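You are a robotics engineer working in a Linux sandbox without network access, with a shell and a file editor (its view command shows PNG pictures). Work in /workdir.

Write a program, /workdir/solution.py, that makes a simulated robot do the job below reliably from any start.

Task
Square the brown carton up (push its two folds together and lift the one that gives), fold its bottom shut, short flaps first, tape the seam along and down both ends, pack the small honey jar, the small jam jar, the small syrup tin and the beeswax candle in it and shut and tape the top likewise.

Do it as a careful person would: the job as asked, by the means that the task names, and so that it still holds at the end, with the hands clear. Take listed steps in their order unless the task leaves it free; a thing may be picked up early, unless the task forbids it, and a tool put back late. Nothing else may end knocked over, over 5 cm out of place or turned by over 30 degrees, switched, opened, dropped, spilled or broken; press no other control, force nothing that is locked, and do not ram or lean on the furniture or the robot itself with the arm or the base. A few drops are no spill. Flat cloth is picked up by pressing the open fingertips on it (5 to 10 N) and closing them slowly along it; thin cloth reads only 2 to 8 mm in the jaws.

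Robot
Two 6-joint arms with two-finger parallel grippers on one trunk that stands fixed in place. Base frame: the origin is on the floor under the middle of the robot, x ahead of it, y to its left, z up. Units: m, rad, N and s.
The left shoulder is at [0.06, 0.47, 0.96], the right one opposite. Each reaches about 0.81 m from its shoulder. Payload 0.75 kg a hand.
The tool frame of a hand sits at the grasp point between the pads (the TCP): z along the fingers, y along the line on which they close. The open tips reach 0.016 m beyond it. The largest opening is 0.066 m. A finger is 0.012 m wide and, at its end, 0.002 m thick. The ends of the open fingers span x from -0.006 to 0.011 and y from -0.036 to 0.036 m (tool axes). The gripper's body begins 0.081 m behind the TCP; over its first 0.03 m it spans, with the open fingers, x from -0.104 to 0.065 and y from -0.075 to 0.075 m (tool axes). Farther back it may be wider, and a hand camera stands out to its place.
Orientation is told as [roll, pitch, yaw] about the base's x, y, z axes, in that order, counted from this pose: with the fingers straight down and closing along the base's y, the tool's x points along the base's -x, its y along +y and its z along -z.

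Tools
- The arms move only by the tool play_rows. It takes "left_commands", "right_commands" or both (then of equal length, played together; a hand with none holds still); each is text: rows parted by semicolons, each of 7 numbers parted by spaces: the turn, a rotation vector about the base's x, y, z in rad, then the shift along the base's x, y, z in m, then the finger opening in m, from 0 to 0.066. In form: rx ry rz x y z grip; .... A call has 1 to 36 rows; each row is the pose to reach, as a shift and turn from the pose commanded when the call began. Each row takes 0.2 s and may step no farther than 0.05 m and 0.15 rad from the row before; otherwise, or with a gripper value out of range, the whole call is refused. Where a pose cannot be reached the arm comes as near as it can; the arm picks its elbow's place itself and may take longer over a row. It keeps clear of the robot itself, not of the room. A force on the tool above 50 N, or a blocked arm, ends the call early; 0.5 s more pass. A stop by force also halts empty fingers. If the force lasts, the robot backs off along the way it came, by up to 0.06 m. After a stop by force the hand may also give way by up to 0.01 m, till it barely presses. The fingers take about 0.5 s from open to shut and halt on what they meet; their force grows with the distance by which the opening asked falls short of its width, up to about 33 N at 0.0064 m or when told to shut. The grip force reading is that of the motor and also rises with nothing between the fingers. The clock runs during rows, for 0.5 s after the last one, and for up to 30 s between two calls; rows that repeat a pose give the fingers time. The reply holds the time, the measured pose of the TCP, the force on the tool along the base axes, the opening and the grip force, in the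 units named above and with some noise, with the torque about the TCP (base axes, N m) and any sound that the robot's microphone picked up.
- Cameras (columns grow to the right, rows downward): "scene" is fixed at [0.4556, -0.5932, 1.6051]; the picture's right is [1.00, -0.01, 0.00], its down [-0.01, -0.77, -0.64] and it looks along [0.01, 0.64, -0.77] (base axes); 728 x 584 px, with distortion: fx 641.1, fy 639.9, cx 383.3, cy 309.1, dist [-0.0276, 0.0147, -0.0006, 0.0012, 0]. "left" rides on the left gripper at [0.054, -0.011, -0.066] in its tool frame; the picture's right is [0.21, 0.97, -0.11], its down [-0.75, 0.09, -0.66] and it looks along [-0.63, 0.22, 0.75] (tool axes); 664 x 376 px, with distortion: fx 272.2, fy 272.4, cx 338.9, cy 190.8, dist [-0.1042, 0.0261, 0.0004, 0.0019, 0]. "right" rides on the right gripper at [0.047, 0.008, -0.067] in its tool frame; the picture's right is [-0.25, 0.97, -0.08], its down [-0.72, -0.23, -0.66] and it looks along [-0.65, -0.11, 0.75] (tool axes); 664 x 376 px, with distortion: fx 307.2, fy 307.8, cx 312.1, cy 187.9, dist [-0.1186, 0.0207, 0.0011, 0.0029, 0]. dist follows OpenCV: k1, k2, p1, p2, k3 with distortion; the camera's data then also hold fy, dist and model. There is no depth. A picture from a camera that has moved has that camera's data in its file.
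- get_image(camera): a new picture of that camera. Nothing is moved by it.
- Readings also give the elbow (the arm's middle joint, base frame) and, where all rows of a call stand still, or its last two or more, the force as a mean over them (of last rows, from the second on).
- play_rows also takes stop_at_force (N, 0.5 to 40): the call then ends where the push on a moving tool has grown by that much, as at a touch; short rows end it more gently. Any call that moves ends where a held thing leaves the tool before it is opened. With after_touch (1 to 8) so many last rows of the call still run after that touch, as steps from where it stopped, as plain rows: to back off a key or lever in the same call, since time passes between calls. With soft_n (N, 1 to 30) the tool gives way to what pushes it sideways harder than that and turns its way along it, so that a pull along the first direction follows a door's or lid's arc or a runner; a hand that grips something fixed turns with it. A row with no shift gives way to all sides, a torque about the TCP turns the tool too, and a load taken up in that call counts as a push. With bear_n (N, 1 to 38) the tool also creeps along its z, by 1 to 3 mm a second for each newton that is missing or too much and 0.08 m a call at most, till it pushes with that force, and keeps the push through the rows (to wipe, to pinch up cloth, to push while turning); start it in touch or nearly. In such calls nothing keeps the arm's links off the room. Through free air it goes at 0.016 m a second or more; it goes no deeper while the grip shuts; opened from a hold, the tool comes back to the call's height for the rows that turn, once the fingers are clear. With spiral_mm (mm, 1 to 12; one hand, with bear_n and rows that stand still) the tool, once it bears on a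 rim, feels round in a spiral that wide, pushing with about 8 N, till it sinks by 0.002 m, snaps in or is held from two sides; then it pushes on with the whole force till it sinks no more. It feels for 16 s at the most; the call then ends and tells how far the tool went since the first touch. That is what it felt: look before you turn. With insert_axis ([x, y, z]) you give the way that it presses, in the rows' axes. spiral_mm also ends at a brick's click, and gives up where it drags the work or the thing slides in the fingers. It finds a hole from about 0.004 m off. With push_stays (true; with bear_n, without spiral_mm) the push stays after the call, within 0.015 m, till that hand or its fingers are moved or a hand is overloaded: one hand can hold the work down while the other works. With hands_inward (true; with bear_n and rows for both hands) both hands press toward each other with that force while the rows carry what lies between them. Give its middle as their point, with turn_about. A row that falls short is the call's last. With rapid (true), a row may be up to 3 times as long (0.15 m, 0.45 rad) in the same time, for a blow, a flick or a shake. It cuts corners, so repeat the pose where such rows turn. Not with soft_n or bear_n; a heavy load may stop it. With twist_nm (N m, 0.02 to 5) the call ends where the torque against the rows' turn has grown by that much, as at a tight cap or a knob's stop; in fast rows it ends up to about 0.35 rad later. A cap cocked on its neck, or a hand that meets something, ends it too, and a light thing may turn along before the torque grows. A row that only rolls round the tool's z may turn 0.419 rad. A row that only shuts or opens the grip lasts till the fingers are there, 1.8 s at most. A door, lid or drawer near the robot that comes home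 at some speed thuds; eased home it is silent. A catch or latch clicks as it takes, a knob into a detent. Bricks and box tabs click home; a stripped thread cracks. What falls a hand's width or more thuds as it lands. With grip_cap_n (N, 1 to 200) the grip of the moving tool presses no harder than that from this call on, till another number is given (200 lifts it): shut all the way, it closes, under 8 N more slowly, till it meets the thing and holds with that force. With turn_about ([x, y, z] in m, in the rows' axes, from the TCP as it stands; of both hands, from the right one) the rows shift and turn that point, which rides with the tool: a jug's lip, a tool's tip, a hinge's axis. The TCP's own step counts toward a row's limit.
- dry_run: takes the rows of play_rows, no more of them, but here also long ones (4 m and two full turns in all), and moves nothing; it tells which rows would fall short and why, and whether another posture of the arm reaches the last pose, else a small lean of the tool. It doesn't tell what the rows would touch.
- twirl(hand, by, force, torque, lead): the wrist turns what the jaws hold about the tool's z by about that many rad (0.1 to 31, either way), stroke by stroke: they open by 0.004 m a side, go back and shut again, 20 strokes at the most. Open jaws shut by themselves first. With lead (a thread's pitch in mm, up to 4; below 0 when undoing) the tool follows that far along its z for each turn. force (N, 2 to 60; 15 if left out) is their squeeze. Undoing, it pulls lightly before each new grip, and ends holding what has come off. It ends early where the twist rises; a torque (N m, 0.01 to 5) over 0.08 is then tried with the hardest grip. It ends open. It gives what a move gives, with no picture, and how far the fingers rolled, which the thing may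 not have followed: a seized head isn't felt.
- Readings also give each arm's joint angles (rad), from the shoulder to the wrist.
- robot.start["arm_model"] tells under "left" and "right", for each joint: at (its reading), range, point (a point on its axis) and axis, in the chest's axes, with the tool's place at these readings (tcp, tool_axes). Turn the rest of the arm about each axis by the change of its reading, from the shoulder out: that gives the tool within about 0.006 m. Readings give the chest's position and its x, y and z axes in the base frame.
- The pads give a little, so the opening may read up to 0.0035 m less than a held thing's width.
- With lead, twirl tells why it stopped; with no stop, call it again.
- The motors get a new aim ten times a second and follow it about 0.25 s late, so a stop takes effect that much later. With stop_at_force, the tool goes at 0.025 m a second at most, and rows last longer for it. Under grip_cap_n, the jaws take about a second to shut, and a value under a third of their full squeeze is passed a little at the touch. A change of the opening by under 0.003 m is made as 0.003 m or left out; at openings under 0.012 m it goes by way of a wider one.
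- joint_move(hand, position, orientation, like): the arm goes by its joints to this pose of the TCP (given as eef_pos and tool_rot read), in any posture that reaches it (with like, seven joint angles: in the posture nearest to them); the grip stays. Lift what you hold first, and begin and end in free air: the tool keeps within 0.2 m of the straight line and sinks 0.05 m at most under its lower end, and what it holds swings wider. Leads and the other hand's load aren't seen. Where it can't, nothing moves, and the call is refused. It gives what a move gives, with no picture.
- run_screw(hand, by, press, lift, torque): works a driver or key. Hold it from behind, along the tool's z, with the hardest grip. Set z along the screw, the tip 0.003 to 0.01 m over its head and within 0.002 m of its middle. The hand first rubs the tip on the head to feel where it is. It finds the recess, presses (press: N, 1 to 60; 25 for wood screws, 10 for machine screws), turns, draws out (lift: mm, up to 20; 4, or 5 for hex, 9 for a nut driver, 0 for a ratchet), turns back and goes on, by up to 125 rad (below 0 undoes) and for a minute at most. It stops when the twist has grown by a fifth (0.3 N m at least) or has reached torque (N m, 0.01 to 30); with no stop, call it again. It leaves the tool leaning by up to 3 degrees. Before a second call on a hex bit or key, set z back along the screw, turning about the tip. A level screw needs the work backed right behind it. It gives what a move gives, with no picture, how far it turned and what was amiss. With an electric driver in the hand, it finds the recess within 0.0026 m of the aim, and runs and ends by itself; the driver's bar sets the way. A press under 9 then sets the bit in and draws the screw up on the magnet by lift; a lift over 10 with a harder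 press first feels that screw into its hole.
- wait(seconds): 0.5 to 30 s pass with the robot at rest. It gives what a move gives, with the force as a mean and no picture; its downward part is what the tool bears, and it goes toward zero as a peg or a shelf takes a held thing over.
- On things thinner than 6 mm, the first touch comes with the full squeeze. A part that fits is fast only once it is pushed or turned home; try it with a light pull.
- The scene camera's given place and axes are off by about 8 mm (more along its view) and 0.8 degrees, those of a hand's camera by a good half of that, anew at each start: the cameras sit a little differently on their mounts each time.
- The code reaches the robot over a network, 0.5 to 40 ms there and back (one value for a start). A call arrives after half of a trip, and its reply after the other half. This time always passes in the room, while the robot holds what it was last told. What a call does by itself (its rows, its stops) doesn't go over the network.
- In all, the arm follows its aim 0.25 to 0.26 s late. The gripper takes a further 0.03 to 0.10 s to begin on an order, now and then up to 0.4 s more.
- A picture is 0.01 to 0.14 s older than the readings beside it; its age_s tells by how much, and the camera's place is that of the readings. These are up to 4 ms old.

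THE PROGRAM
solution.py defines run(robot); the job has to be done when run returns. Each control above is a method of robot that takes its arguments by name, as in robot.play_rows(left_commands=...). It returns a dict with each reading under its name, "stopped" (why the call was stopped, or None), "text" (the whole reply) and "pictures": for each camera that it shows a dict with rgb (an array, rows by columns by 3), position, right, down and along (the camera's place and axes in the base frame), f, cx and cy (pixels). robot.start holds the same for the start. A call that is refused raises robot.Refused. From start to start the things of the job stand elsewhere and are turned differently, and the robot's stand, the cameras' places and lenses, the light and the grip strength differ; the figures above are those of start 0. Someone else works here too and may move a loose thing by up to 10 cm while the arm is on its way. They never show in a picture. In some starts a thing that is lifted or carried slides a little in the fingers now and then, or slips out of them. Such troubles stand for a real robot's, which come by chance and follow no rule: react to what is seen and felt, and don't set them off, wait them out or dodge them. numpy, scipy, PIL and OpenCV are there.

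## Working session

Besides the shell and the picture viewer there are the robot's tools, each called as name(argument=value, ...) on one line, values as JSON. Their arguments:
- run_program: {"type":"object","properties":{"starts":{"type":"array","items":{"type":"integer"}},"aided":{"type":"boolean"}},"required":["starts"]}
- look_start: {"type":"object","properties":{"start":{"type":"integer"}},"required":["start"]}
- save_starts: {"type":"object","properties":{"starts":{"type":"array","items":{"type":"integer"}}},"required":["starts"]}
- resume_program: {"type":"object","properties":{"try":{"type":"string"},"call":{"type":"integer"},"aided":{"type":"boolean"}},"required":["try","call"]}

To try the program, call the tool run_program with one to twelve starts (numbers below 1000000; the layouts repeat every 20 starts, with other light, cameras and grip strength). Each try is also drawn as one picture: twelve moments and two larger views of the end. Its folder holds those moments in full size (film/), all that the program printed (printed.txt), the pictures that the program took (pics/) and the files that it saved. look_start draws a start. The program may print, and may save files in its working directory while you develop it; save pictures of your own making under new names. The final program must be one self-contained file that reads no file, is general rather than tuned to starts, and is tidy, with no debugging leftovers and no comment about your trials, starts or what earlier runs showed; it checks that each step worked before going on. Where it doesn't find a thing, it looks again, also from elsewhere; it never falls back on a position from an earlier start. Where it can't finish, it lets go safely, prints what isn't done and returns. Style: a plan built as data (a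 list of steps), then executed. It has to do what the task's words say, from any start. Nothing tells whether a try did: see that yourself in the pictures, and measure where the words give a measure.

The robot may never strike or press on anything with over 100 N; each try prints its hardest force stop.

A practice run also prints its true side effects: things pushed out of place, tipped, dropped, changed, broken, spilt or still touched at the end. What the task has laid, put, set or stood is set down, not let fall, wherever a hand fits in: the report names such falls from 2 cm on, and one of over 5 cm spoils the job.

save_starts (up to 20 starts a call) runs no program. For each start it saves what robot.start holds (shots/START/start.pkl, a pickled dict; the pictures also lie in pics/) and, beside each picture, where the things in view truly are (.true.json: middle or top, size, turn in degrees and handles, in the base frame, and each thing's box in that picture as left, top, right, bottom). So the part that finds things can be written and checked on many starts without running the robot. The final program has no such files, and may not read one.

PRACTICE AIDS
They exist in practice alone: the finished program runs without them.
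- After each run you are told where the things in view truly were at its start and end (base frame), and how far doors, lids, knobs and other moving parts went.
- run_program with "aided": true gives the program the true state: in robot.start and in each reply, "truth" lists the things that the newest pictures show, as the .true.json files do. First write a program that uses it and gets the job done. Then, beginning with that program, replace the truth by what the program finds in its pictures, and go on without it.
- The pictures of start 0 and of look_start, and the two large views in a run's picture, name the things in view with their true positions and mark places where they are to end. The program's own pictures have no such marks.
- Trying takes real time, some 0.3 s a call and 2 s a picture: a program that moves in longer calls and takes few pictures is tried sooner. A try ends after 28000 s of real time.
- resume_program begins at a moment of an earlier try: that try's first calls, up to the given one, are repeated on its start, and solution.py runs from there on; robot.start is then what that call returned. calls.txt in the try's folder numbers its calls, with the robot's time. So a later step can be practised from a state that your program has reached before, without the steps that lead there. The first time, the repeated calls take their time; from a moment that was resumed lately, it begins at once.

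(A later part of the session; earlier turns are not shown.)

View /workdir/my/gun.png

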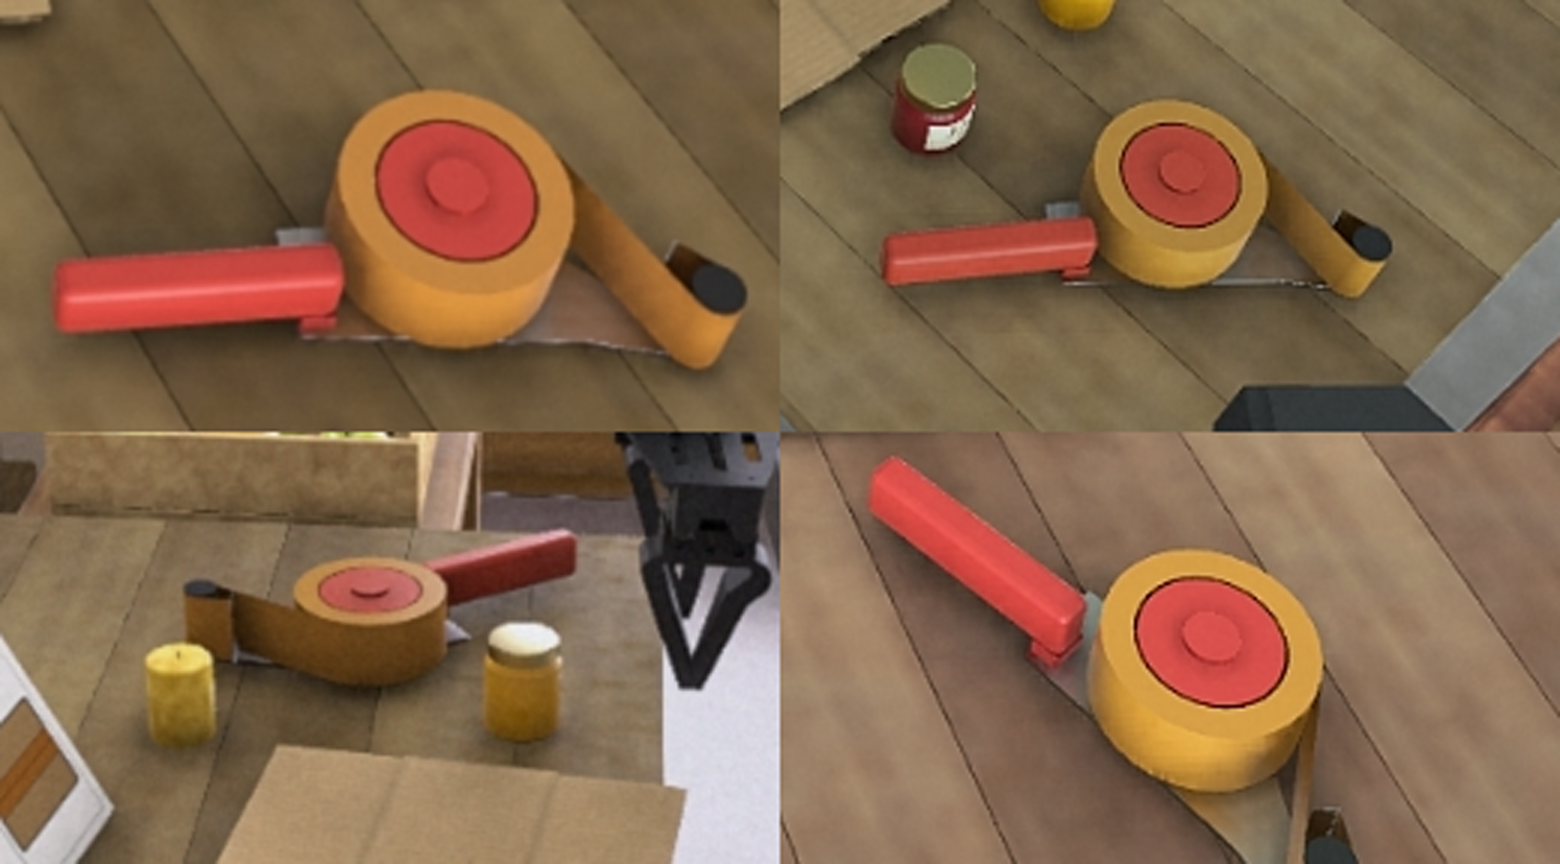

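```bash
cd /workdir; python3 -c "
import json,pickle,numpy as np
names=set()
for s in range(20):
    T={}
    for c in ['scene','left','right']:
        for t in json.load(open(f'shots/{s}/pics/000_{c}.true.json'))['things']:
            T[t['name']]=t
    names|=set(T)
    d=pickle.load(open(f'shots/{s}/start.pkl','rb'))
    c=T.get('brown carton',{})
    print(s,'cam',d['pictures']['scene']['position'].round(2),d['pictures']['scene']['f'],'carton',c.get('centre'),c.get('size'),c.get('yaw'),T.get('brown carton inside',{}).get('size'), d['left_eef_pos'],d['right_eef_pos'])
    print('     ',' '.join(f\"{n.split()[-2][:5]}:{T[n]['centre'][:2]}{T[n]['size']}\" for n in T if 'carton' not in n))
print(names)
"

```

```text
0 cam [ 0.46 -0.59  1.61] 641.1 carton [0.456, 0.081, 0.743] [0.24, 0.101, 0.004] -80.0 [0.228, 0.158] [0.3142, 0.1645, 1.0904] [0.2712, -0.1042, 1.0596]
      honey:[0.403, 0.283][0.052, 0.052, 0.068] jam:[0.425, -0.256][0.052, 0.052, 0.062] syrup:[0.517, 0.371][0.052, 0.036, 0.071] beesw:[0.571, -0.24][0.046, 0.046, 0.056]
1 cam [0.16 0.95 1.54] 748.9 carton [0.487, 0.015, 0.733] [0.24, 0.101, 0.004] -91.0 [0.228, 0.158] [0.3298, 0.13, 1.0538] [0.2732, -0.0981, 1.0845]
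      honey:[0.301, -0.303][0.052, 0.052, 0.068] jam:[0.469, 0.223][0.052, 0.052, 0.062] syrup:[0.363, 0.241][0.052, 0.036, 0.071] beesw:[0.487, -0.315][0.044, 0.044, 0.059]
2 cam [ 0.03 -0.76  1.32] 663.2 carton None None None [0.228, 0.158] [0.3389, 0.1033, 1.0327] [0.3233, -0.1437, 1.0034]
      honey:[0.534, 0.169][0.052, 0.052, 0.068] jam:[0.449, -0.395][0.052, 0.052, 0.062] syrup:[0.36, 0.229][0.052, 0.036, 0.071] beesw:[0.287, -0.338][0.046, 0.046, 0.056]
3 cam [ 0.45 -0.55  1.5 ] 596.5 carton [0.443, 0.155, 0.739] [0.24, 0.101, 0.004] -91.0 [0.228, 0.158] [0.3758, 0.3509, 1.0205] [0.2895, -0.0183, 1.0364]
      honey:[0.548, -0.183][0.052, 0.052, 0.068] jam:[0.333, 0.387][0.052, 0.052, 0.062] syrup:[0.559, 0.342][0.052, 0.036, 0.071] beesw:[0.485, -0.194][0.043, 0.043, 0.058]
4 cam [0.2  0.64 1.53] 639.9 carton [0.47, 0.139, 0.745] [0.24, 0.101, 0.004] -92.0 [0.228, 0.158] [0.3704, 0.2647, 1.0204] [0.3439, -0.0822, 0.9812]
      honey:[0.519, -0.234][0.052, 0.052, 0.068] jam:[0.287, 0.295][0.052, 0.052, 0.062] syrup:[0.471, 0.38][0.052, 0.036, 0.071] beesw:[0.35, -0.257][0.046, 0.046, 0.058] tape:[0.482, -0.413][0.307, 0.125, 0.058]
5 cam [0.2  0.65 1.84] 756.4 carton [0.454, -0.031, 0.742] [0.24, 0.101, 0.004] -104.0 [0.228, 0.158] [0.3449, 0.0801, 0.9778] [0.3175, -0.1576, 1.0433]
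      honey:[0.495, -0.432][0.052, 0.052, 0.068] jam:[0.394, 0.175][0.052, 0.052, 0.062] syrup:[0.572, 0.195][0.052, 0.036, 0.071] beesw:[0.269, -0.387][0.046, 0.046, 0.059]
6 cam [ 0.1  -0.65  1.7 ] 563.1 carton None None None [0.228, 0.158] [0.3009, 0.1876, 1.0856] [0.3779, -0.6483, 1.0559]Traceback (most recent call last):
  File "<string>", line 13, in <module>
    print('     ',' '.join(f"{n.split()[-2][:5]}:{T[n]['centre'][:2]}{T[n]['size']}" for n in T if 'carton' not in n))
                  ~~~~~~~~^^^^^^^^^^^^^^^^^^^^^^^^^^^^^^^^^^^^^^^^^^^^^^^^^^^^^^^^^^^^^^^^^^^^^^^^^^^^^^^^^^^^^^^^^^^
  File "<string>", line 13, in <genexpr>
    print('     ',' '.join(f"{n.split()[-2][:5]}:{T[n]['centre'][:2]}{T[n]['size']}" for n in T if 'carton' not in n))
                              ~~~~~~~~~^^^^
IndexError: list index out of range
```

look_start(start=6)

```text
clock: 0.0
left_eef_pos: [0.3009, 0.1876, 1.0856]
left_tool_rot: [0.01, 0.007, 0.0]
left_contact_force: [0.5, 1.3, 0.5]
left_moment: [-0.02, 0.0, -0.08]
left_grip_width: 0.0659
left_gripper_force: 0.1
left_joint angles: [0.864, 0.052, 0.0, 1.422, 0.0, 1.681, 0.864]
left_elbow: [0.109, 0.4131, 1.2569]
right_eef_pos: [0.3779, -0.6483, 1.0559]
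right_tool_rot: [0.017, 0.031, -0.002]
right_contact_force: [-0.3, 0.2, 0.3]
right_moment: [0.0, -0.04, 0.04]
right_grip_width: 0.0659
right_gripper_force: 0.1
right_joint angles: [-0.51, 0.04, 0.0, 1.536, 0.0, 1.602, -0.51]
right_elbow: [0.123, -0.5048, 1.2569]
chest position: [-0.0001, -0.0001, 0.9599]
chest axes: [[1.0, 0.0, 0.0], [0.0, 1.0, 0.0], [0.0, 0.0, 1.0]]
pictures: runs/002_start6/pics/000_scene.png, runs/002_start6/pics/000_right.png, runs/002_start6/pics/000_left.png
```

```bash
cd /workdir; python3 -c "
import json,pickle,numpy as np
names=set()
for s in range(20):
    T={}
    for c in ['scene','left','right']:
        for t in json.load(open(f'shots/{s}/pics/000_{c}.true.json'))['things']:
            T[t['name']]=t
    names|=set(T)
    d=pickle.load(open(f'shots/{s}/start.pkl','rb'))
    c=T.get('brown carton',{})
    lw=T['brown carton left wall']
    if s>5: print(s,'cam',d['pictures']['scene']['position'].round(2),'LW',lw['centre'],lw['now'],c.get('size'),T['brown carton inside']['yaw'],T.get('brown carton inside',{}).get('size'))
    if s>5: print('     ',' '.join(f\"{n[-9:]}:{T[n]['centre'][:2]}\"+(str(T[n]['size'])+str(T[n]['yaw']) if 'tape' in n or 'leaf' in n else '') for n in T if 'carton' not in n))
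    if s==6: print([T[n] for n in T if 'tape' in n or 'leaf' in n])
print(names)
"

```

```text
6 cam [ 0.1  -0.65  1.7 ] LW [0.442, 0.16, 0.747] 2.0 None -86.0 [0.228, 0.158]
      honey jar:[0.679, -0.189] l jam jar:[0.532, -0.221] syrup tin:[0.412, 0.323] ax candle:[0.334, 0.426] apple:[0.678, -0.689]
[]
7 cam [ 0.07 -1.01  1.75] LW [0.442, 0.042, 0.75] 2.0 [0.24, 0.101, 0.004] -102.0 [0.228, 0.158]
      honey jar:[0.351, 0.247] l jam jar:[0.483, 0.26] syrup tin:[0.303, -0.389] ax candle:[0.565, -0.293]
8 cam [0.42 1.04 1.5 ] LW [0.46, 0.07, 0.74] 2.0 [0.24, 0.101, 0.004] -101.0 [0.228, 0.158]
      honey jar:[0.37, -0.324] l jam jar:[0.614, 0.293] syrup tin:[0.603, 0.22] ax candle:[0.602, -0.31]  tape gun:[0.451, -0.45][0.307, 0.125, 0.058]31.0
9 cam [0.21 0.78 1.79] LW [0.442, 0.042, 0.749] 2.0 [0.24, 0.101, 0.004] -112.0 [0.228, 0.158]
      honey jar:[0.387, 0.233] l jam jar:[0.466, 0.24] syrup tin:[0.367, -0.34] ax candle:[0.488, -0.382]
10 cam [ 0.15 -0.58  1.6 ] LW [0.439, 0.036, 0.747] 2.0 None -101.0 [0.228, 0.158]
      honey jar:[0.551, -0.329] l jam jar:[0.328, 0.307] syrup tin:[0.553, 0.255] ax candle:[0.384, -0.319]
11 cam [0.38 1.05 1.55] LW [0.378, -0.002, 0.753] 2.0 [0.24, 0.101, 0.004] -85.0 [0.228, 0.158]
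      honey jar:[0.366, -0.356] l jam jar:[0.637, -0.384] syrup tin:[0.475, 0.291] ax candle:[0.436, 0.157]
12 cam [0.54 0.64 1.32] LW [0.468, 0.022, 0.742] 2.0 [0.24, 0.101, 0.004] -87.0 [0.228, 0.158]
      honey jar:[0.598, 0.182] l jam jar:[0.678, -0.378] syrup tin:[0.472, -0.345] ax candle:[0.684, 0.157]
13 cam [0.1  1.08 2.04] LW [0.455, 0.075, 0.742] 2.0 [0.24, 0.101, 0.004] -107.0 [0.228, 0.158]
      honey jar:[0.374, -0.336] l jam jar:[0.673, -0.358] syrup tin:[0.667, 0.221] ax candle:[0.449, 0.247]
14 cam [-0.04  0.95  1.53] LW [0.435, 0.129, 0.743] 2.0 [0.24, 0.101, 0.004] -103.0 [0.228, 0.158]
      honey jar:[0.278, 0.257] l jam jar:[0.535, -0.313] syrup tin:[0.387, 0.31] ax candle:[0.296, -0.29]  tape gun:[0.425, -0.421][0.307, 0.125, 0.058]-2.0
15 cam [ 0.18 -0.72  1.5 ] LW [0.451, 0.016, 0.74] 2.0 None -98.0 [0.228, 0.158]
      honey jar:[0.365, -0.369] l jam jar:[0.65, 0.203] syrup tin:[0.668, -0.295] ax candle:[0.511, 0.196]
16 cam [0.04 0.32 1.6 ] LW [0.411, 0.098, 0.74] 2.0 [0.24, 0.101, 0.004] -83.0 [0.228, 0.158]
      honey jar:[0.71, -0.224] l jam jar:[0.439, -0.287] syrup tin:[0.354, 0.277] ax candle:[0.552, 0.247]  tape gun:[0.555, -0.402][0.307, 0.125, 0.058]-1.0
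17 cam [ 0.05 -0.92  1.72] LW [0.475, 0.002, 0.743] 2.0 [0.24, 0.101, 0.004] -112.0 [0.228, 0.158]
      honey jar:[0.543, 0.199] l jam jar:[0.362, -0.368] syrup tin:[0.6, -0.336] ax candle:[0.634, 0.213]
18 cam [0.33 0.63 1.53] LW [0.429, 0.068, 0.745] 2.0 [0.24, 0.101, 0.004] -85.0 [0.228, 0.158]
      honey jar:[0.64, 0.285] l jam jar:[0.405, -0.379] syrup tin:[0.581, -0.296] ax candle:[0.412, 0.337]
19 cam [0.33 0.63 1.37] LW [0.498, 0.039, 0.747] 2.0 [0.24, 0.101, 0.004] -115.0 [0.228, 0.158]
      honey jar:[0.467, 0.236] l jam jar:[0.536, 0.163] syrup tin:[0.555, -0.388] ax candle:[0.41, -0.324]
{'brown carton left top flap', 'brown carton', 'brown carton inside', 'beeswax candle', 'brown carton front top flap', 'small honey jar', 'brown carton left wall', 'brown carton right wall', 'brown carton back bottom flap', 'red tape gun', 'brown carton back top flap', 'brown carton right bottom flap', 'brown carton right top flap', 'brown carton front bottom flap', 'brown carton left bottom flap', 'small jam jar', 'brown carton back wall', 'apple', 'carton leaflet', 'small syrup tin'}
```

View /workdir/runs/002_start6/pics/000_scene.png

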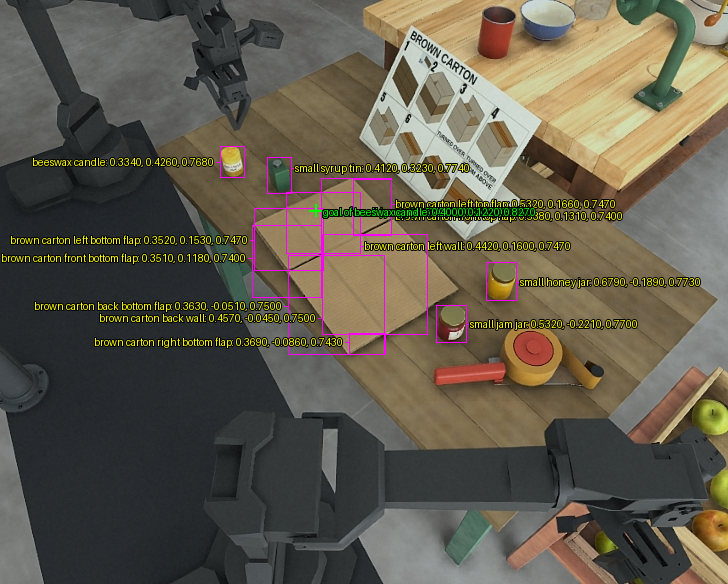

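```bash
cd /workdir; python3 -c "
import cv2,numpy as np,json
im=cv2.imread('shots/15/pics/000_scene.png')
s=728/660
src=np.float32([[464,601-530],[636,697-530],[538,842-530],[398,724-530]])*s
H=cv2.getPerspectiveTransform(src,np.float32([[0,0],[1200,0],[1200,850],[0,850]]))
cv2.imwrite('my/leaf.png',cv2.warpPerspective(im,H,(1200,850),flags=cv2.INTER_CUBIC))
for s in range(20):
  for c in ['scene','left','right']:
    for t in json.load(open(f'shots/{s}/pics/000_{c}.true.json'))['things']:
        if t['name'] in('carton leaflet','red tape gun'): print(s,c,t)
"

```

```text
4 scene {'name': 'red tape gun', 'centre': [0.482, -0.413, 0.773], 'size': [0.307, 0.125, 0.058], 'yaw': 15.0, 'tilt': 0, 'foot_top_z': [0.744, 0.802], 'handles': [[0.396, -0.454, 0.773]], 'box': [345, 136, 494, 184]}
4 left {'name': 'red tape gun', 'centre': [0.482, -0.413, 0.773], 'size': [0.307, 0.125, 0.058], 'yaw': 15.0, 'tilt': 0, 'foot_top_z': [0.744, 0.802], 'handles': [[0.396, -0.454, 0.773]]}
4 right {'name': 'red tape gun', 'centre': [0.482, -0.413, 0.773], 'size': [0.307, 0.125, 0.058], 'yaw': 15.0, 'tilt': 0, 'foot_top_z': [0.744, 0.802], 'handles': [[0.396, -0.454, 0.773]], 'box': [-7, 183, 181, 317]}
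8 scene {'name': 'red tape gun', 'centre': [0.451, -0.45, 0.76], 'size': [0.307, 0.125, 0.058], 'yaw': 31.0, 'tilt': 0, 'foot_top_z': [0.731, 0.789], 'handles': [[0.379, -0.513, 0.76]], 'box': [290, 173, 422, 224]}
8 left {'name': 'red tape gun', 'centre': [0.451, -0.45, 0.76], 'size': [0.307, 0.125, 0.058], 'yaw': 31.0, 'tilt': 0, 'foot_top_z': [0.731, 0.789], 'handles': [[0.379, -0.513, 0.76]]}
8 right {'name': 'red tape gun', 'centre': [0.451, -0.45, 0.76], 'size': [0.307, 0.125, 0.058], 'yaw': 31.0, 'tilt': 0, 'foot_top_z': [0.731, 0.789], 'handles': [[0.379, -0.513, 0.76]], 'box': [66, 165, 263, 301]}
9 scene {'name': 'carton leaflet', 'centre': [0.723, -0.074, 0.873], 'size': [0.42, 0.193, 0.265], 'yaw': -105.0, 'tilt': 0, 'foot_top_z': [0.741, 1.006], 'box': [68, 83, 313, 372]}
9 left {'name': 'carton leaflet', 'centre': [0.723, -0.074, 0.873], 'size': [0.42, 0.193, 0.265], 'yaw': -105.0, 'tilt': 0, 'foot_top_z': [0.741, 1.006], 'box': [150, 197, 334, 381]}
9 right {'name': 'carton leaflet', 'centre': [0.723, -0.074, 0.873], 'size': [0.42, 0.193, 0.265], 'yaw': -105.0, 'tilt': 0, 'foot_top_z': [0.741, 1.006], 'box': [316, 180, 580, 373]}
14 scene {'name': 'red tape gun', 'centre': [0.425, -0.421, 0.763], 'size': [0.307, 0.125, 0.058], 'yaw': -2.0, 'tilt': 0, 'foot_top_z': [0.734, 0.792], 'handles': [[0.331, -0.435, 0.763]], 'box': [375, 199, 417, 256]}
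14 left {'name': 'red tape gun', 'centre': [0.425, -0.421, 0.763], 'size': [0.307, 0.125, 0.058], 'yaw': -2.0, 'tilt': 0, 'foot_top_z': [0.734, 0.792], 'handles': [[0.331, -0.435, 0.763]]}
14 right {'name': 'red tape gun', 'centre': [0.425, -0.421, 0.763], 'size': [0.307, 0.125, 0.058], 'yaw': -2.0, 'tilt': 0, 'foot_top_z': [0.734, 0.792], 'handles': [[0.331, -0.435, 0.763]], 'box': [60, 56, 199, 216]}
16 scene {'name': 'red tape gun', 'centre': [0.555, -0.402, 0.761], 'size': [0.307, 0.125, 0.058], 'yaw': -1.0, 'tilt': 0, 'foot_top_z': [0.732, 0.79], 'handles': [[0.461, -0.417, 0.761]], 'box': [362, 141, 470, 209]}
16 scene {'name': 'carton leaflet', 'centre': [0.777, 0.062, 0.864], 'size': [0.42, 0.193, 0.265], 'yaw': -73.0, 'tilt': 0, 'foot_top_z': [0.732, 0.997], 'box': [0, 71, 263, 359]}
16 left {'name': 'red tape gun', 'centre': [0.555, -0.402, 0.761], 'size': [0.307, 0.125, 0.058], 'yaw': -1.0, 'tilt': 0, 'foot_top_z': [0.732, 0.79], 'handles': [[0.461, -0.417, 0.761]]}
16 left {'name': 'carton leaflet', 'centre': [0.777, 0.062, 0.864], 'size': [0.42, 0.193, 0.265], 'yaw': -73.0, 'tilt': 0, 'foot_top_z': [0.732, 0.997], 'box': [78, 222, 331, 386]}
16 right {'name': 'red tape gun', 'centre': [0.555, -0.402, 0.761], 'size': [0.307, 0.125, 0.058], 'yaw': -1.0, 'tilt': 0, 'foot_top_z': [0.732, 0.79], 'handles': [[0.461, -0.417, 0.761]], 'box': [138, 144, 252, 289]}
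16 right {'name': 'carton leaflet', 'centre': [0.777, 0.062, 0.864], 'size': [0.42, 0.193, 0.265], 'yaw': -73.0, 'tilt': 0, 'foot_top_z': [0.732, 0.997], 'box': [353, 225, 642, 389]}
19 scene {'name': 'carton leaflet', 'centre': [0.736, -0.068, 0.871], 'size': [0.42, 0.193, 0.265], 'yaw': -98.0, 'tilt': 0, 'foot_top_z': [0.738, 1.004], 'box': [-24, 83, 278, 430]}
19 left {'name': 'carton leaflet', 'centre': [0.736, -0.068, 0.871], 'size': [0.42, 0.193, 0.265], 'yaw': -98.0, 'tilt': 0, 'foot_top_z': [0.738, 1.004], 'box': [-1, 153, 272, 422]}
19 right {'name': 'carton leaflet', 'centre': [0.736, -0.068, 0.871], 'size': [0.42, 0.193, 0.265], 'yaw': -98.0, 'tilt': 0, 'foot_top_z': [0.738, 1.004], 'box': [326, 207, 604, 384]}
```

View /workdir/my/leaf.png

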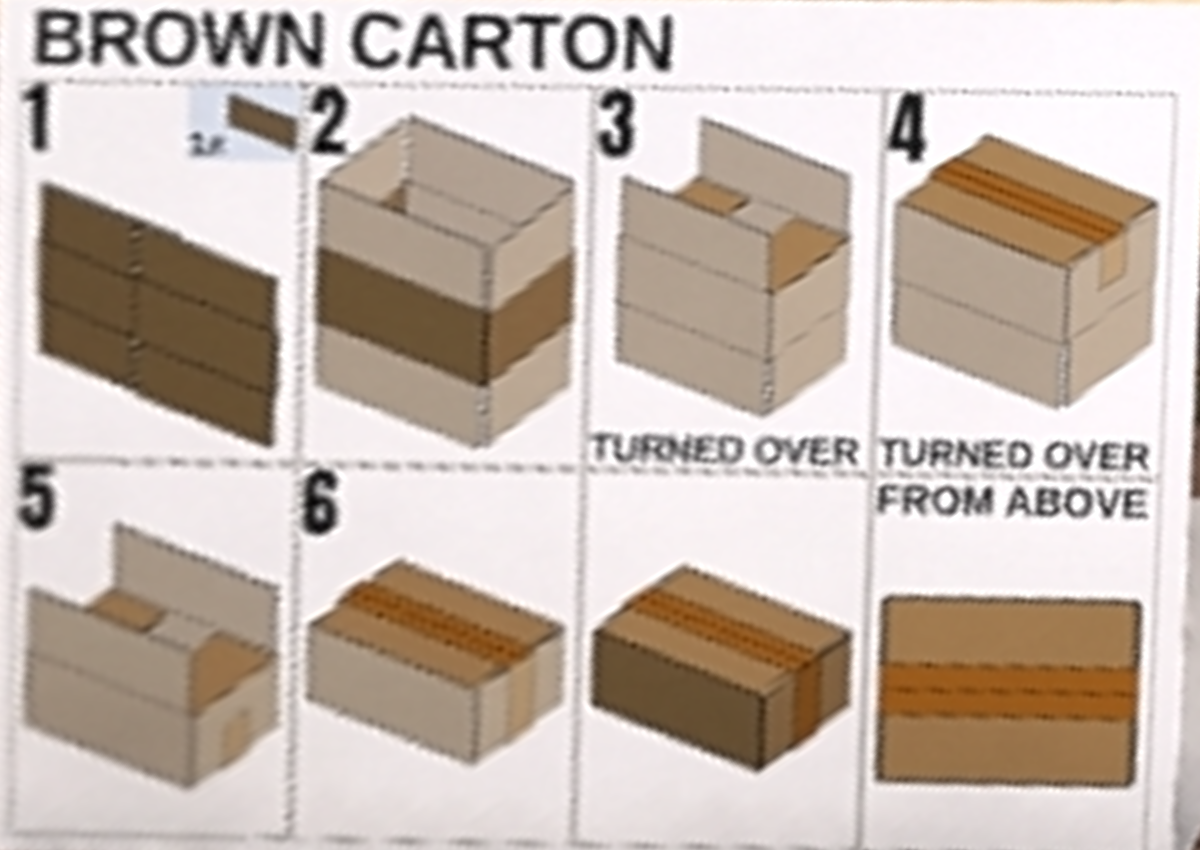

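```bash
mkdir -p /workdir/dev; cd /workdir/dev
cat > base.py <<'EOF'
import math, time
import numpy as np
import cv2
from scipy.spatial.transform import Rotation as Rot

DOWN = np.diag([-1.0, 1.0, -1.0])
X, Y, Z = np.eye(3)
rad = math.radians
deg = math.degrees
HANDS = ("left", "right")

def vec(*a): return np.array(a, float)
def unit(v): return np.asarray(v, float) / np.linalg.norm(v)
def rotv(v): return Rot.from_rotvec(v).as_matrix()
def logr(R): return Rot.from_matrix(R).as_rotvec()
def frame(z, y=None, x=None):
    z = unit(z)
    if y is not None:
        y = unit(y - z * np.dot(y, z)); return np.column_stack([np.cross(y, z), y, z])
    x = unit(x - z * np.dot(x, z)); return np.column_stack([x, np.cross(z, x), z])

class Bot:
    def __init__(s, robot):
        s.r = robot; s.last = robot.start; s.log = []
        s.cmd = {h: list(s.pose(h)) for h in HANDS}
        s.grip = {h: min(0.066, s.last[h + "_grip_width"]) if s.last[h + "_gripper_force"] < 5 else 0.0 for h in HANDS}
    def pose(s, h):
        return np.array(s.last[h + "_eef_pos"]), Rot.from_euler("xyz", s.last[h + "_tool_rot"]).as_matrix() @ DOWN
    def rows(s, paths, step=0.03, turn=0.12):
        n = max(len(p) for p in paths.values())
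        out = {h: [] for h in paths}
        cur = {h: (s.cmd[h][0], s.cmd[h][1], s.grip[h]) for h in paths}
        for i in range(n):
            nxt = {}
            for h, p in paths.items():
                w = tuple(p[min(i, len(p) - 1)]) + (None, None)
                nxt[h] = tuple(cur[h][k] if w[k] is None else w[k] for k in range(3))
            k = max(1, *(int(math.ceil(max(np.linalg.norm(nxt[h][0] - cur[h][0]) / step, np.linalg.norm(logr(nxt[h][1] @ cur[h][1].T)) / turn) - 1e-6)) for h in paths))
            for h in paths:
                d = logr(nxt[h][1] @ cur[h][1].T)
                for j in range(1, k + 1):
                    out[h].append((cur[h][0] + (nxt[h][0] - cur[h][0]) * j / k, rotv(d * j / k) @ cur[h][1], nxt[h][2]))
            cur = nxt
        return out
    def go(s, left=None, right=None, step=0.03, turn=0.12, **kw):
        paths = {h: p for h, p in (("left", left), ("right", right)) if p}
        rows = s.rows(paths, step, turn)
        n = len(next(iter(rows.values())))
        for a in range(0, n, 36):
            args = {}
            for h in rows:
                p0, R0 = s.cmd[h]
                args[h + "_commands"] = "; ".join(" ".join("%.5f" % v for v in [*logr(R @ R0.T), *(p - p0), g]) for p, R, g in rows[h][a:a + 36])
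            s.last = s.r.play_rows(**args, **kw)
            for h in rows:
                p, R, g = rows[h][a:a + 36][-1]
                s.cmd[h] = [p, R]; s.grip[h] = g
            if s.last["stopped"]:
                print("STOPPED", s.last["stopped"])
                for h in rows: s.cmd[h] = list(s.pose(h))
                break
        return s.last
    def show(s, tag="", hands=HANDS):
        for h in hands:
            p, R = s.pose(h)
            print(tag, h[0], "t%.1f" % s.last["clock"], "p", p.round(3), "err", ((p - s.cmd[h][0]) * 1000).round(0), np.degrees(logr(R @ s.cmd[h][1].T)).round(1), "F", s.last[h + "_contact_force"], "w", s.last[h + "_grip_width"])
    def pic(s, cam, tag=""):
        r = s.r.get_image(camera=cam)
        s.truth = {t["name"]: t for t in (r.get("truth") or [])} if not isinstance(r.get("truth"), dict) else r.get("truth")
        s.log.append(dict(tag=tag, cam=cam, pic=r["pictures"][cam], truth=r.get("truth"), read={k: v for k, v in s.last.items() if k not in ("pictures", "text", "truth")}))
        return r["pictures"][cam]
    def save(s):
        import pickle
        pickle.dump(s.log, open("log.pkl", "wb"))
np.set_printoptions(suppress=True, linewidth=200)
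EOF
cat > e1.py <<'EOF'
def run(robot):
    import os
    b = Bot(robot)
    print(type(robot.start.get("truth")), str(robot.start.get("truth"))[:300])
    T = {t["name"]: t for t in robot.start["truth"]}
    g = T["red tape gun"]; c = np.array(g["centre"]); Rg = rotv(Z * rad(g["yaw"]))
    t0 = time.time()
    r = b.go(right=[(c + Rg @ vec(-0.10, 0, 0.16), Rg @ rotv(Y * 0.3) @ DOWN)])
    print(time.time() - t0, r["text"], r.keys(), r["pictures"].keys()); b.show()
    b.pic("right")
    print(robot.dry_run(right_commands="0 0 0 0.5 0 0 0.066")["text"])
    print(robot.dry_run(right_commands="0 0 0 0 0 0 0.066"))
    b.go(right=[(c + Rg @ vec(-0.02, 0, 0.16), Rg @ rotv(Y * 0.7) @ DOWN)]); b.show(); b.pic("right")
    b.go(right=[(c + Rg @ vec(0.09, 0, 0.07), Rg @ rotv(Y * 0.1) @ DOWN)]); b.show(); b.pic("right")
    b.go(right=[(c + Rg @ vec(0.12, 0.05, 0.07), Rg @ rotv(Z * -1.57) @ DOWN)]); b.show(); b.pic("right")
    b.go(right=[(c + Rg @ vec(0.15, 0.03, 0.06), Rg @ rotv(Z * -2.3) @ DOWN)]); b.show(); b.pic("right")
    b.go(right=[(c + Rg @ vec(0.12, 0.0, 0.07), Rg @ DOWN)])
    b.go(right=[(c + Rg @ vec(0.10, -0.07, 0.06), Rg @ rotv(Z * 1.57) @ DOWN)]); b.show(); b.pic("right")
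    b.go(right=[(c + Rg @ vec(0.0, -0.14, 0.08), Rg @ rotv(Z * 1.57) @ DOWN)]); b.show(); b.pic("right")
    r = robot.get_image(camera="scene"); print(r["text"], r.keys())
    b.pic("scene")
    b.save()
EOF
cat > mk <<'EOF'
#!/bin/bash
cd /workdir/dev; cat "$@" > ../solution.py; python3 -m py_compile ../solution.py; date
EOF
chmod +x mk; ./mk base.py e1.py
```

```text
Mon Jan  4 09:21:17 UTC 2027
```

run_program(starts=[4], aided=true)

```text
start 4: the program ran to its end; ended at 21 s after 19 calls; force stops 0; side effects: none; picture: runs/003_start4/film.png
truly, at the start (base frame, m): brown carton middle [0.47, 0.139, 0.745], turned -92.0 degrees; small honey jar middle [0.519, -0.234, 0.778], turned -9.0 degrees; brown carton inside top [0.426, 0.141, 0.832], turned -92.0 degrees; small jam jar middle [0.287, 0.295, 0.775], turned -81.0 degrees; small syrup tin middle [0.471, 0.38, 0.779], turned 126.0 degrees; beeswax candle middle [0.35, -0.257, 0.773], turned 48.0 degrees; brown carton back bottom flap middle [0.37, -0.027, 0.755], turned to 0.0 degrees (shut 90.0, open 0.0); brown carton back wall middle [0.464, -0.031, 0.755], turned to 178.0 degrees (shut 90.0, open 0.0); brown carton left bottom flap middle [0.382, 0.178, 0.752], turned to 0.0 degrees (shut 90.0, open 0.0); brown carton left wall middle [0.472, 0.174, 0.752], turned to 2.0 degrees (shut 90.0, open 0.0); brown carton front bottom flap middle [0.376, 0.143, 0.745], turned to 0.0 degrees (shut 90.0, open 0.0); brown carton back top flap middle [0.557, -0.034, 0.755], turned to 0.0 degrees (shut 90.0, open 0.0); brown carton left top flap middle [0.561, 0.171, 0.752], turned to 0.0 degrees (shut 90.0, open 0.0); brown carton front top flap middle [0.564, 0.135, 0.745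], turned to 0.0 degrees (shut 90.0, open 0.0); red tape gun middle [0.482, -0.413, 0.773], turned 15.0 degrees
truly, at the end (base frame, m): brown carton middle [0.47, 0.139, 0.745], turned -92.0 degrees; small honey jar middle [0.519, -0.234, 0.778], turned -9.0 degrees; brown carton inside top [0.426, 0.141, 0.832], turned -92.0 degrees; small jam jar middle [0.287, 0.295, 0.775], turned -81.0 degrees; small syrup tin middle [0.471, 0.38, 0.779], turned 126.0 degrees; beeswax candle middle [0.35, -0.257, 0.773], turned 48.0 degrees; red tape gun middle [0.482, -0.413, 0.773], turned 15.0 degrees; apple middle [0.596, -0.711, 0.741], turned 102.0 degrees; apple middle [0.69, -0.705, 0.743], turned 102.0 degrees; brown carton left bottom flap middle [0.382, 0.178, 0.752], turned to 0.0 degrees (shut 90.0, open 0.0); brown carton left wall middle [0.472, 0.174, 0.752], turned to 2.0 degrees (shut 90.0, open 0.0); apple middle [0.606, -0.812, 0.743], turned 172.0 degrees; brown carton front bottom flap middle [0.376, 0.143, 0.745], turned to 0.0 degrees (shut 90.0, open 0.0); apple middle [0.773, -0.681, 0.737], turned 37.0 degrees; apple middle [0.691, -0.789, 0.737], turned 31.0 degrees; brown carton left top flap middle [0.561, 0.171, 0.752], turned to 0.0 degrees (shut 90.0, open 0.0)
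truly, parts that move: brown carton back bottom flap turns from 90 (shut) to 0 (open) degrees: 0 at the start, 0 to 0 on the way, 0 at the end; brown carton back wall turns from 90 (shut) to 0 (open) degrees: 178 at the start, 178 to 178 on the way, 178 at the end; brown carton left bottom flap turns from 90 (shut) to 0 (open) degrees: 0 at the start, 0 to 0 on the way, 0 at the end; brown carton left wall turns from 90 (shut) to 0 (open) degrees: 2 at the start, 2 to 2 on the way, 2 at the end; brown carton front bottom flap turns from 90 (shut) to 0 (open) degrees: 0 at the start, 0 to 0 on the way, 0 at the end; brown carton back top flap turns from 90 (shut) to 0 (open) degrees: 0 at the start, 0 to 0 on the way, 0 at the end; brown carton left top flap turns from 90 (shut) to 0 (open) degrees: 0 at the start, 0 to 0 on the way, 0 at the end; brown carton front top flap turns from 90 (shut) to 0 (open) degrees: 0 at the start, 0 to 0 on the way, 0 at the end
45], 'now': 0.0, 'shut_open': [90.0, 0.0]}, {'name': 'brown carton left top flap', 'centre': [0.561, 0.171, 0.752], 'handles': [[0.596, 0.169, 0.752]], 'moves': 'turns', 'axis': [0.04, 1.0, -0.03], 'pivot': [0.518, 0.172, 0.752], 'now': 0.0, 'shut_open': [90.0, 0.0]}, {'name': 'brown carton front top flap', 'centre': [0.564, 0.135, 0.745], 'handles': [[0.599, 0.134, 0.745]], 'moves': 'turns', 'axis': [-0.04, -1.0, 0.0], 'pivot': [0.521, 0.137, 0.745], 'now': 0.0, 'shut_open': [90.0, 0.0]}, {'name': 'brown carton back bottom flap', 'centre': [0.37, -0.027, 0.755], 'handles': [[0.334, -0.065, 0.755]], 'moves': 'turns', 'axis': [-0.04, -1.0, 0.0], 'pivot': [0.413, -0.029, 0.755], 'now': 0.0, 'shut_open': [90.0, 0.0]}, {'name': 'apple', 'centre': [0.596, -0.711, 0.741], 'size': [0.071, 0.069, 0.061], 'yaw': 102.0, 'tilt':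 11, 'foot_top_z': [0.702, 0.78]}, {'name': 'brown carton back wall', 'centre': [0.464, -0.031, 0.755], 'moves': 'turns', 'axis': [-1.0, 0.04, 0.0], 'pivot': [0.459, -0.151, 0.753], 'now': 178.0, 'shut_open': [90.0, 0.0]}, {'name': 'brown carton right bottom flap', 'centre': [0.372, -0.062, 0.748], 'handles': [[0.339, -0.034, 0.747]], 'moves': 'turns', 'axis': [0.04, 1.0, -0.03], 'pivot': [0.415, -0.064, 0.748], 'now': -0.0, 'shut_open': [90.0, 0.0]}], 'pictures': {}}
 l t4.6 p [0.37  0.265 1.02 ] err [0. 0. 0.] [-0.1  0.1  0. ] F [0.0, -0.9, -0.5] w 0.066
 r t4.6 p [ 0.46  -0.417  0.938] err [-2.  1.  5.] [ 1.2  0.1 -1.1] F [-14.5, -2.7, -2.1] w 0.066
 l t6.2 p [0.37  0.265 1.02 ] err [0. 0. 0.] [-0.1  0.1  0. ] F [-0.2, -0.2, -0.7] w 0.066
 r t6.2 p [ 0.57  -0.39   0.851] err [ 1. -0.  8.] [ 0.9  0.2 -0.3] F [3.0, 0.3, 4.5] w 0.066
 l t9.6 p [0.37  0.265 1.02 ] err [0. 0. 0.] [-0.1  0.1  0. ] F [0.1, 0.0, 0.0] w 0.066
 r t9.6 p [ 0.58  -0.336  0.846] err [-4. -2.  3.] [-0.6  0.1  0.1] F [-14.8, -4.1, 0.0] w 0.066
 l t11.6 p [0.37  0.265 1.02 ] err [0. 0. 0.] [-0.1  0.1  0. ] F [0.3, -0.4, -0.3] w 0.066
 r t11.6 p [ 0.615 -0.344  0.835] err [-4.  1.  2.] [-1.3  0.2  0.7] F [-18.4, -4.2, -0.7] w 0.066
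 l t19.6 p [0.37  0.265 1.02 ] err [0. 0. 0.] [-0.1  0.1  0. ] F [-0.7, -0.9, -0.3] w 0.066
 r t19.6 p [ 0.591 -0.454  0.821] err [ -6.   1. -12.] [ 0.5  3.9 -0.5] F [1.3, 0.2, -3.5] w 0.066
 l t21.1 p [0.37  0.265 1.02 ] err [0. 0. 0.] [-0.1  0.1  0. ] F [-1.0, -0.1, 0.2] w 0.066
 r t21.1 p [ 0.515 -0.544  0.843] err [ -3.   5. -10.] [ 0.8  3.7 -0.1] F [11.8, -2.1, -2.3] w 0.066
taken dict_keys(['stopped', 'text', 'taken', 'truth', 'pictures'])
```

```bash
cd /workdir/runs/003_start4; ls . pics film; cut -c1-420 printed.txt | head -32; cat calls.txt | cut -c1-150 | head -8
cat > /workdir/dev/mont.py <<'EOF'
import sys, cv2, numpy as np
out, cols, w = sys.argv[1], int(sys.argv[2]), int(sys.argv[3])
ims = []
for f in sys.argv[4:]:
    f, _, crop = f.partition(":")
    im = cv2.imread(f)
    if crop:
        a, b, c, d = map(int, crop.split(",")); im = im[b:d, a:c]
    im = cv2.resize(im, (w, int(im.shape[0] * w / im.shape[1])), interpolation=cv2.INTER_AREA if w < im.shape[1] else cv2.INTER_CUBIC)
    cv2.putText(im, f.split("/")[-1][:-4], (4, 14), 0, 0.5, (0, 255, 255), 1)
    ims.append(im)
rows = []
for i in range(0, len(ims), cols):
    r = ims[i:i + cols]; h = max(x.shape[0] for x in r)
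    r = [np.pad(x, ((0, h - x.shape[0]), (0, 0), (0, 0))) for x in r] + [np.zeros((h, w, 3), np.uint8)] * (cols - len(r))
    rows.append(np.hstack(r))
cv2.imwrite("/workdir/my/" + out + ".png", np.vstack(rows))
EOF
python3 /workdir/dev/mont.py a 3 664 pics/*right.png
```

```text
.:
calls.txt
film
film.png
log.pkl
pics
printed.txt
solution.py

film:
00_0s.png
01_6s.png
02_6s.png
03_12s.png
04_12s.png
05_20s.png
06_20s.png
07_21s.png
08_21s.png
09_21s.png
10_21s.png
11_21s.png

pics:
000_left.json
000_left.png
000_right.json
000_right.png
000_scene.json
000_scene.png
002_right.json
002_right.png
006_right.json
006_right.png
009_right.json
009_right.png
011_right.json
011_right.png
014_right.json
014_right.png
018_right.json
018_right.png
020_right.json
020_right.png
021_scene.json
021_scene.png
022_scene.json
022_scene.png
<class 'list'> [{'name': 'brown carton', 'centre': [0.47, 0.139, 0.745], 'size': [0.24, 0.101, 0.004], 'yaw': -92.0, 'tilt': 0, 'foot_top_z': [0.744, 0.747]}, {'name': 'small honey jar', 'centre': [0.519, -0.234, 0.778], 'size': [0.052, 0.052, 0.068], 'yaw': -9.0, 'tilt': 0, 'foot_top_z': [0.744, 0.812]}, {'name':
1.48586106300354 clock: 3.2
left_eef_pos: [0.3704, 0.2648, 1.0204]
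left_tool_rot: [0.005, 0.012, -0.002]
left_contact_force: [0.5, -0.6, -0.7]
left_moment: [-0.01, -0.05, 0.0]
left_grip_width: 0.066
left_gripper_force: 0.1
left_joint angles: [0.583, 0.058, 0.0, 1.632, 0.003, 1.464, 0.579]
left_elbow: [0.1239, 0.4281, 1.256]
right_eef_pos: [0.3851, -0.4356, 0.9418]
right_tool_rot: [0.018, 0.283, 0.262]
right_contact_force: [-1.6, 0.9, 2.2]
right_moment: [0.11, -0.16, -0.02]
right_grip_width: 0.066
right_gripper_force: 0.3
right_joint angles: [0.119, 0.155, 0.0, 1.805, -0.023, 1.466, -0.136]
right_elbow: [0.1641, -0.4579, 1.2469]
right joints allow a turn about the tool's z of: [3.142, -2.793]
chest position: [-0.0001, 0.0001, 0.96]
chest axes: [[1.0, 0.0, 0.0], [0.0, 1.0, 0.0], [0.0, 0.0, 1.0]] dict_keys(['stopped', 'text', 'clock', 'left_eef_pos', 'left_tool_rot', 'left_contact_force', 'left_moment', 'left_grip_width', 'left_gripper_force', 'left_joint angles', 'left_elbow', 'right_eef_pos', 'right_tool_rot', 'right_contact_force', 'right_moment', 'right_grip_width', 'right_gripper_force', 'right_joint angles', 'right_elbow', "right joints all
 l t3.2 p [0.37  0.265 1.02 ] err [0. 0. 0.] [-0.1  0.1  0. ] F [0.5, -0.6, -0.7] w 0.066
 r t3.2 p [ 0.385 -0.436  0.942] err [-0.  3.  9.] [ 1.2 -0.7 -0.3] F [-1.6, 0.9, 2.2] w 0.066
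right hand would fall short: row 1 (row 1: the arm is stretched; short by 0.303 m and 0.0 rad; no clear posture reaches the last pose from here)
{'stopped': None, 'text': 'every row is in reach', 'every row is in reach': '', 'truth': [{'name': 'brown carton', 'centre': [0.47, 0.139, 0.745], 'size': [0.24, 0.101, 0.004], 'yaw': -92.0, 'tilt': 0, 'foot_top_z': [0.744, 0.747]}, {'name': 'small honey jar', 'centre': [0.519, -0.234, 0.778], 'size': [0.052, 0.052, 0.068], 'yaw': -9.0, 'tilt': 0, 'foot_top_z': [0.744, 0.812]}, {'name': 'brown carton inside', 'top': 
 l t4.6 p [0.37  0.265 1.02 ] err [0. 0. 0.] [-0.1  0.1  0. ] F [0.0, -0.9, -0.5] w 0.066
 r t4.6 p [ 0.46  -0.417  0.938] err [-2.  1.  5.] [ 1.2  0.1 -1.1] F [-14.5, -2.7, -2.1] w 0.066
 l t6.2 p [0.37  0.265 1.02 ] err [0. 0. 0.] [-0.1  0.1  0. ] F [-0.2, -0.2, -0.7] w 0.066
 r t6.2 p [ 0.57  -0.39   0.851] err [ 1. -0.  8.] [ 0.9  0.2 -0.3] F [3.0, 0.3, 4.5] w 0.066
 l t9.6 p [0.37  0.265 1.02 ] err [0. 0. 0.] [-0.1  0.1  0. ] F [0.1, 0.0, 0.0] w 0.066
 r t9.6 p [ 0.58  -0.336  0.846] err [-4. -2.  3.] [-0.6  0.1  0.1] F [-14.8, -4.1, 0.0] w 0.066
 l t11.6 p [0.37  0.265 1.02 ] err [0. 0. 0.] [-0.1  0.1  0. ] F [0.3, -0.4, -0.3] w 0.066
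1 3.2 s play_rows
2 3.2 s get_image
3 3.2 s dry_run
4 3.3 s dry_run
5 4.6 s play_rows
6 4.7 s get_image
7 6.2 s play_rows
8 6.3 s get_image
```

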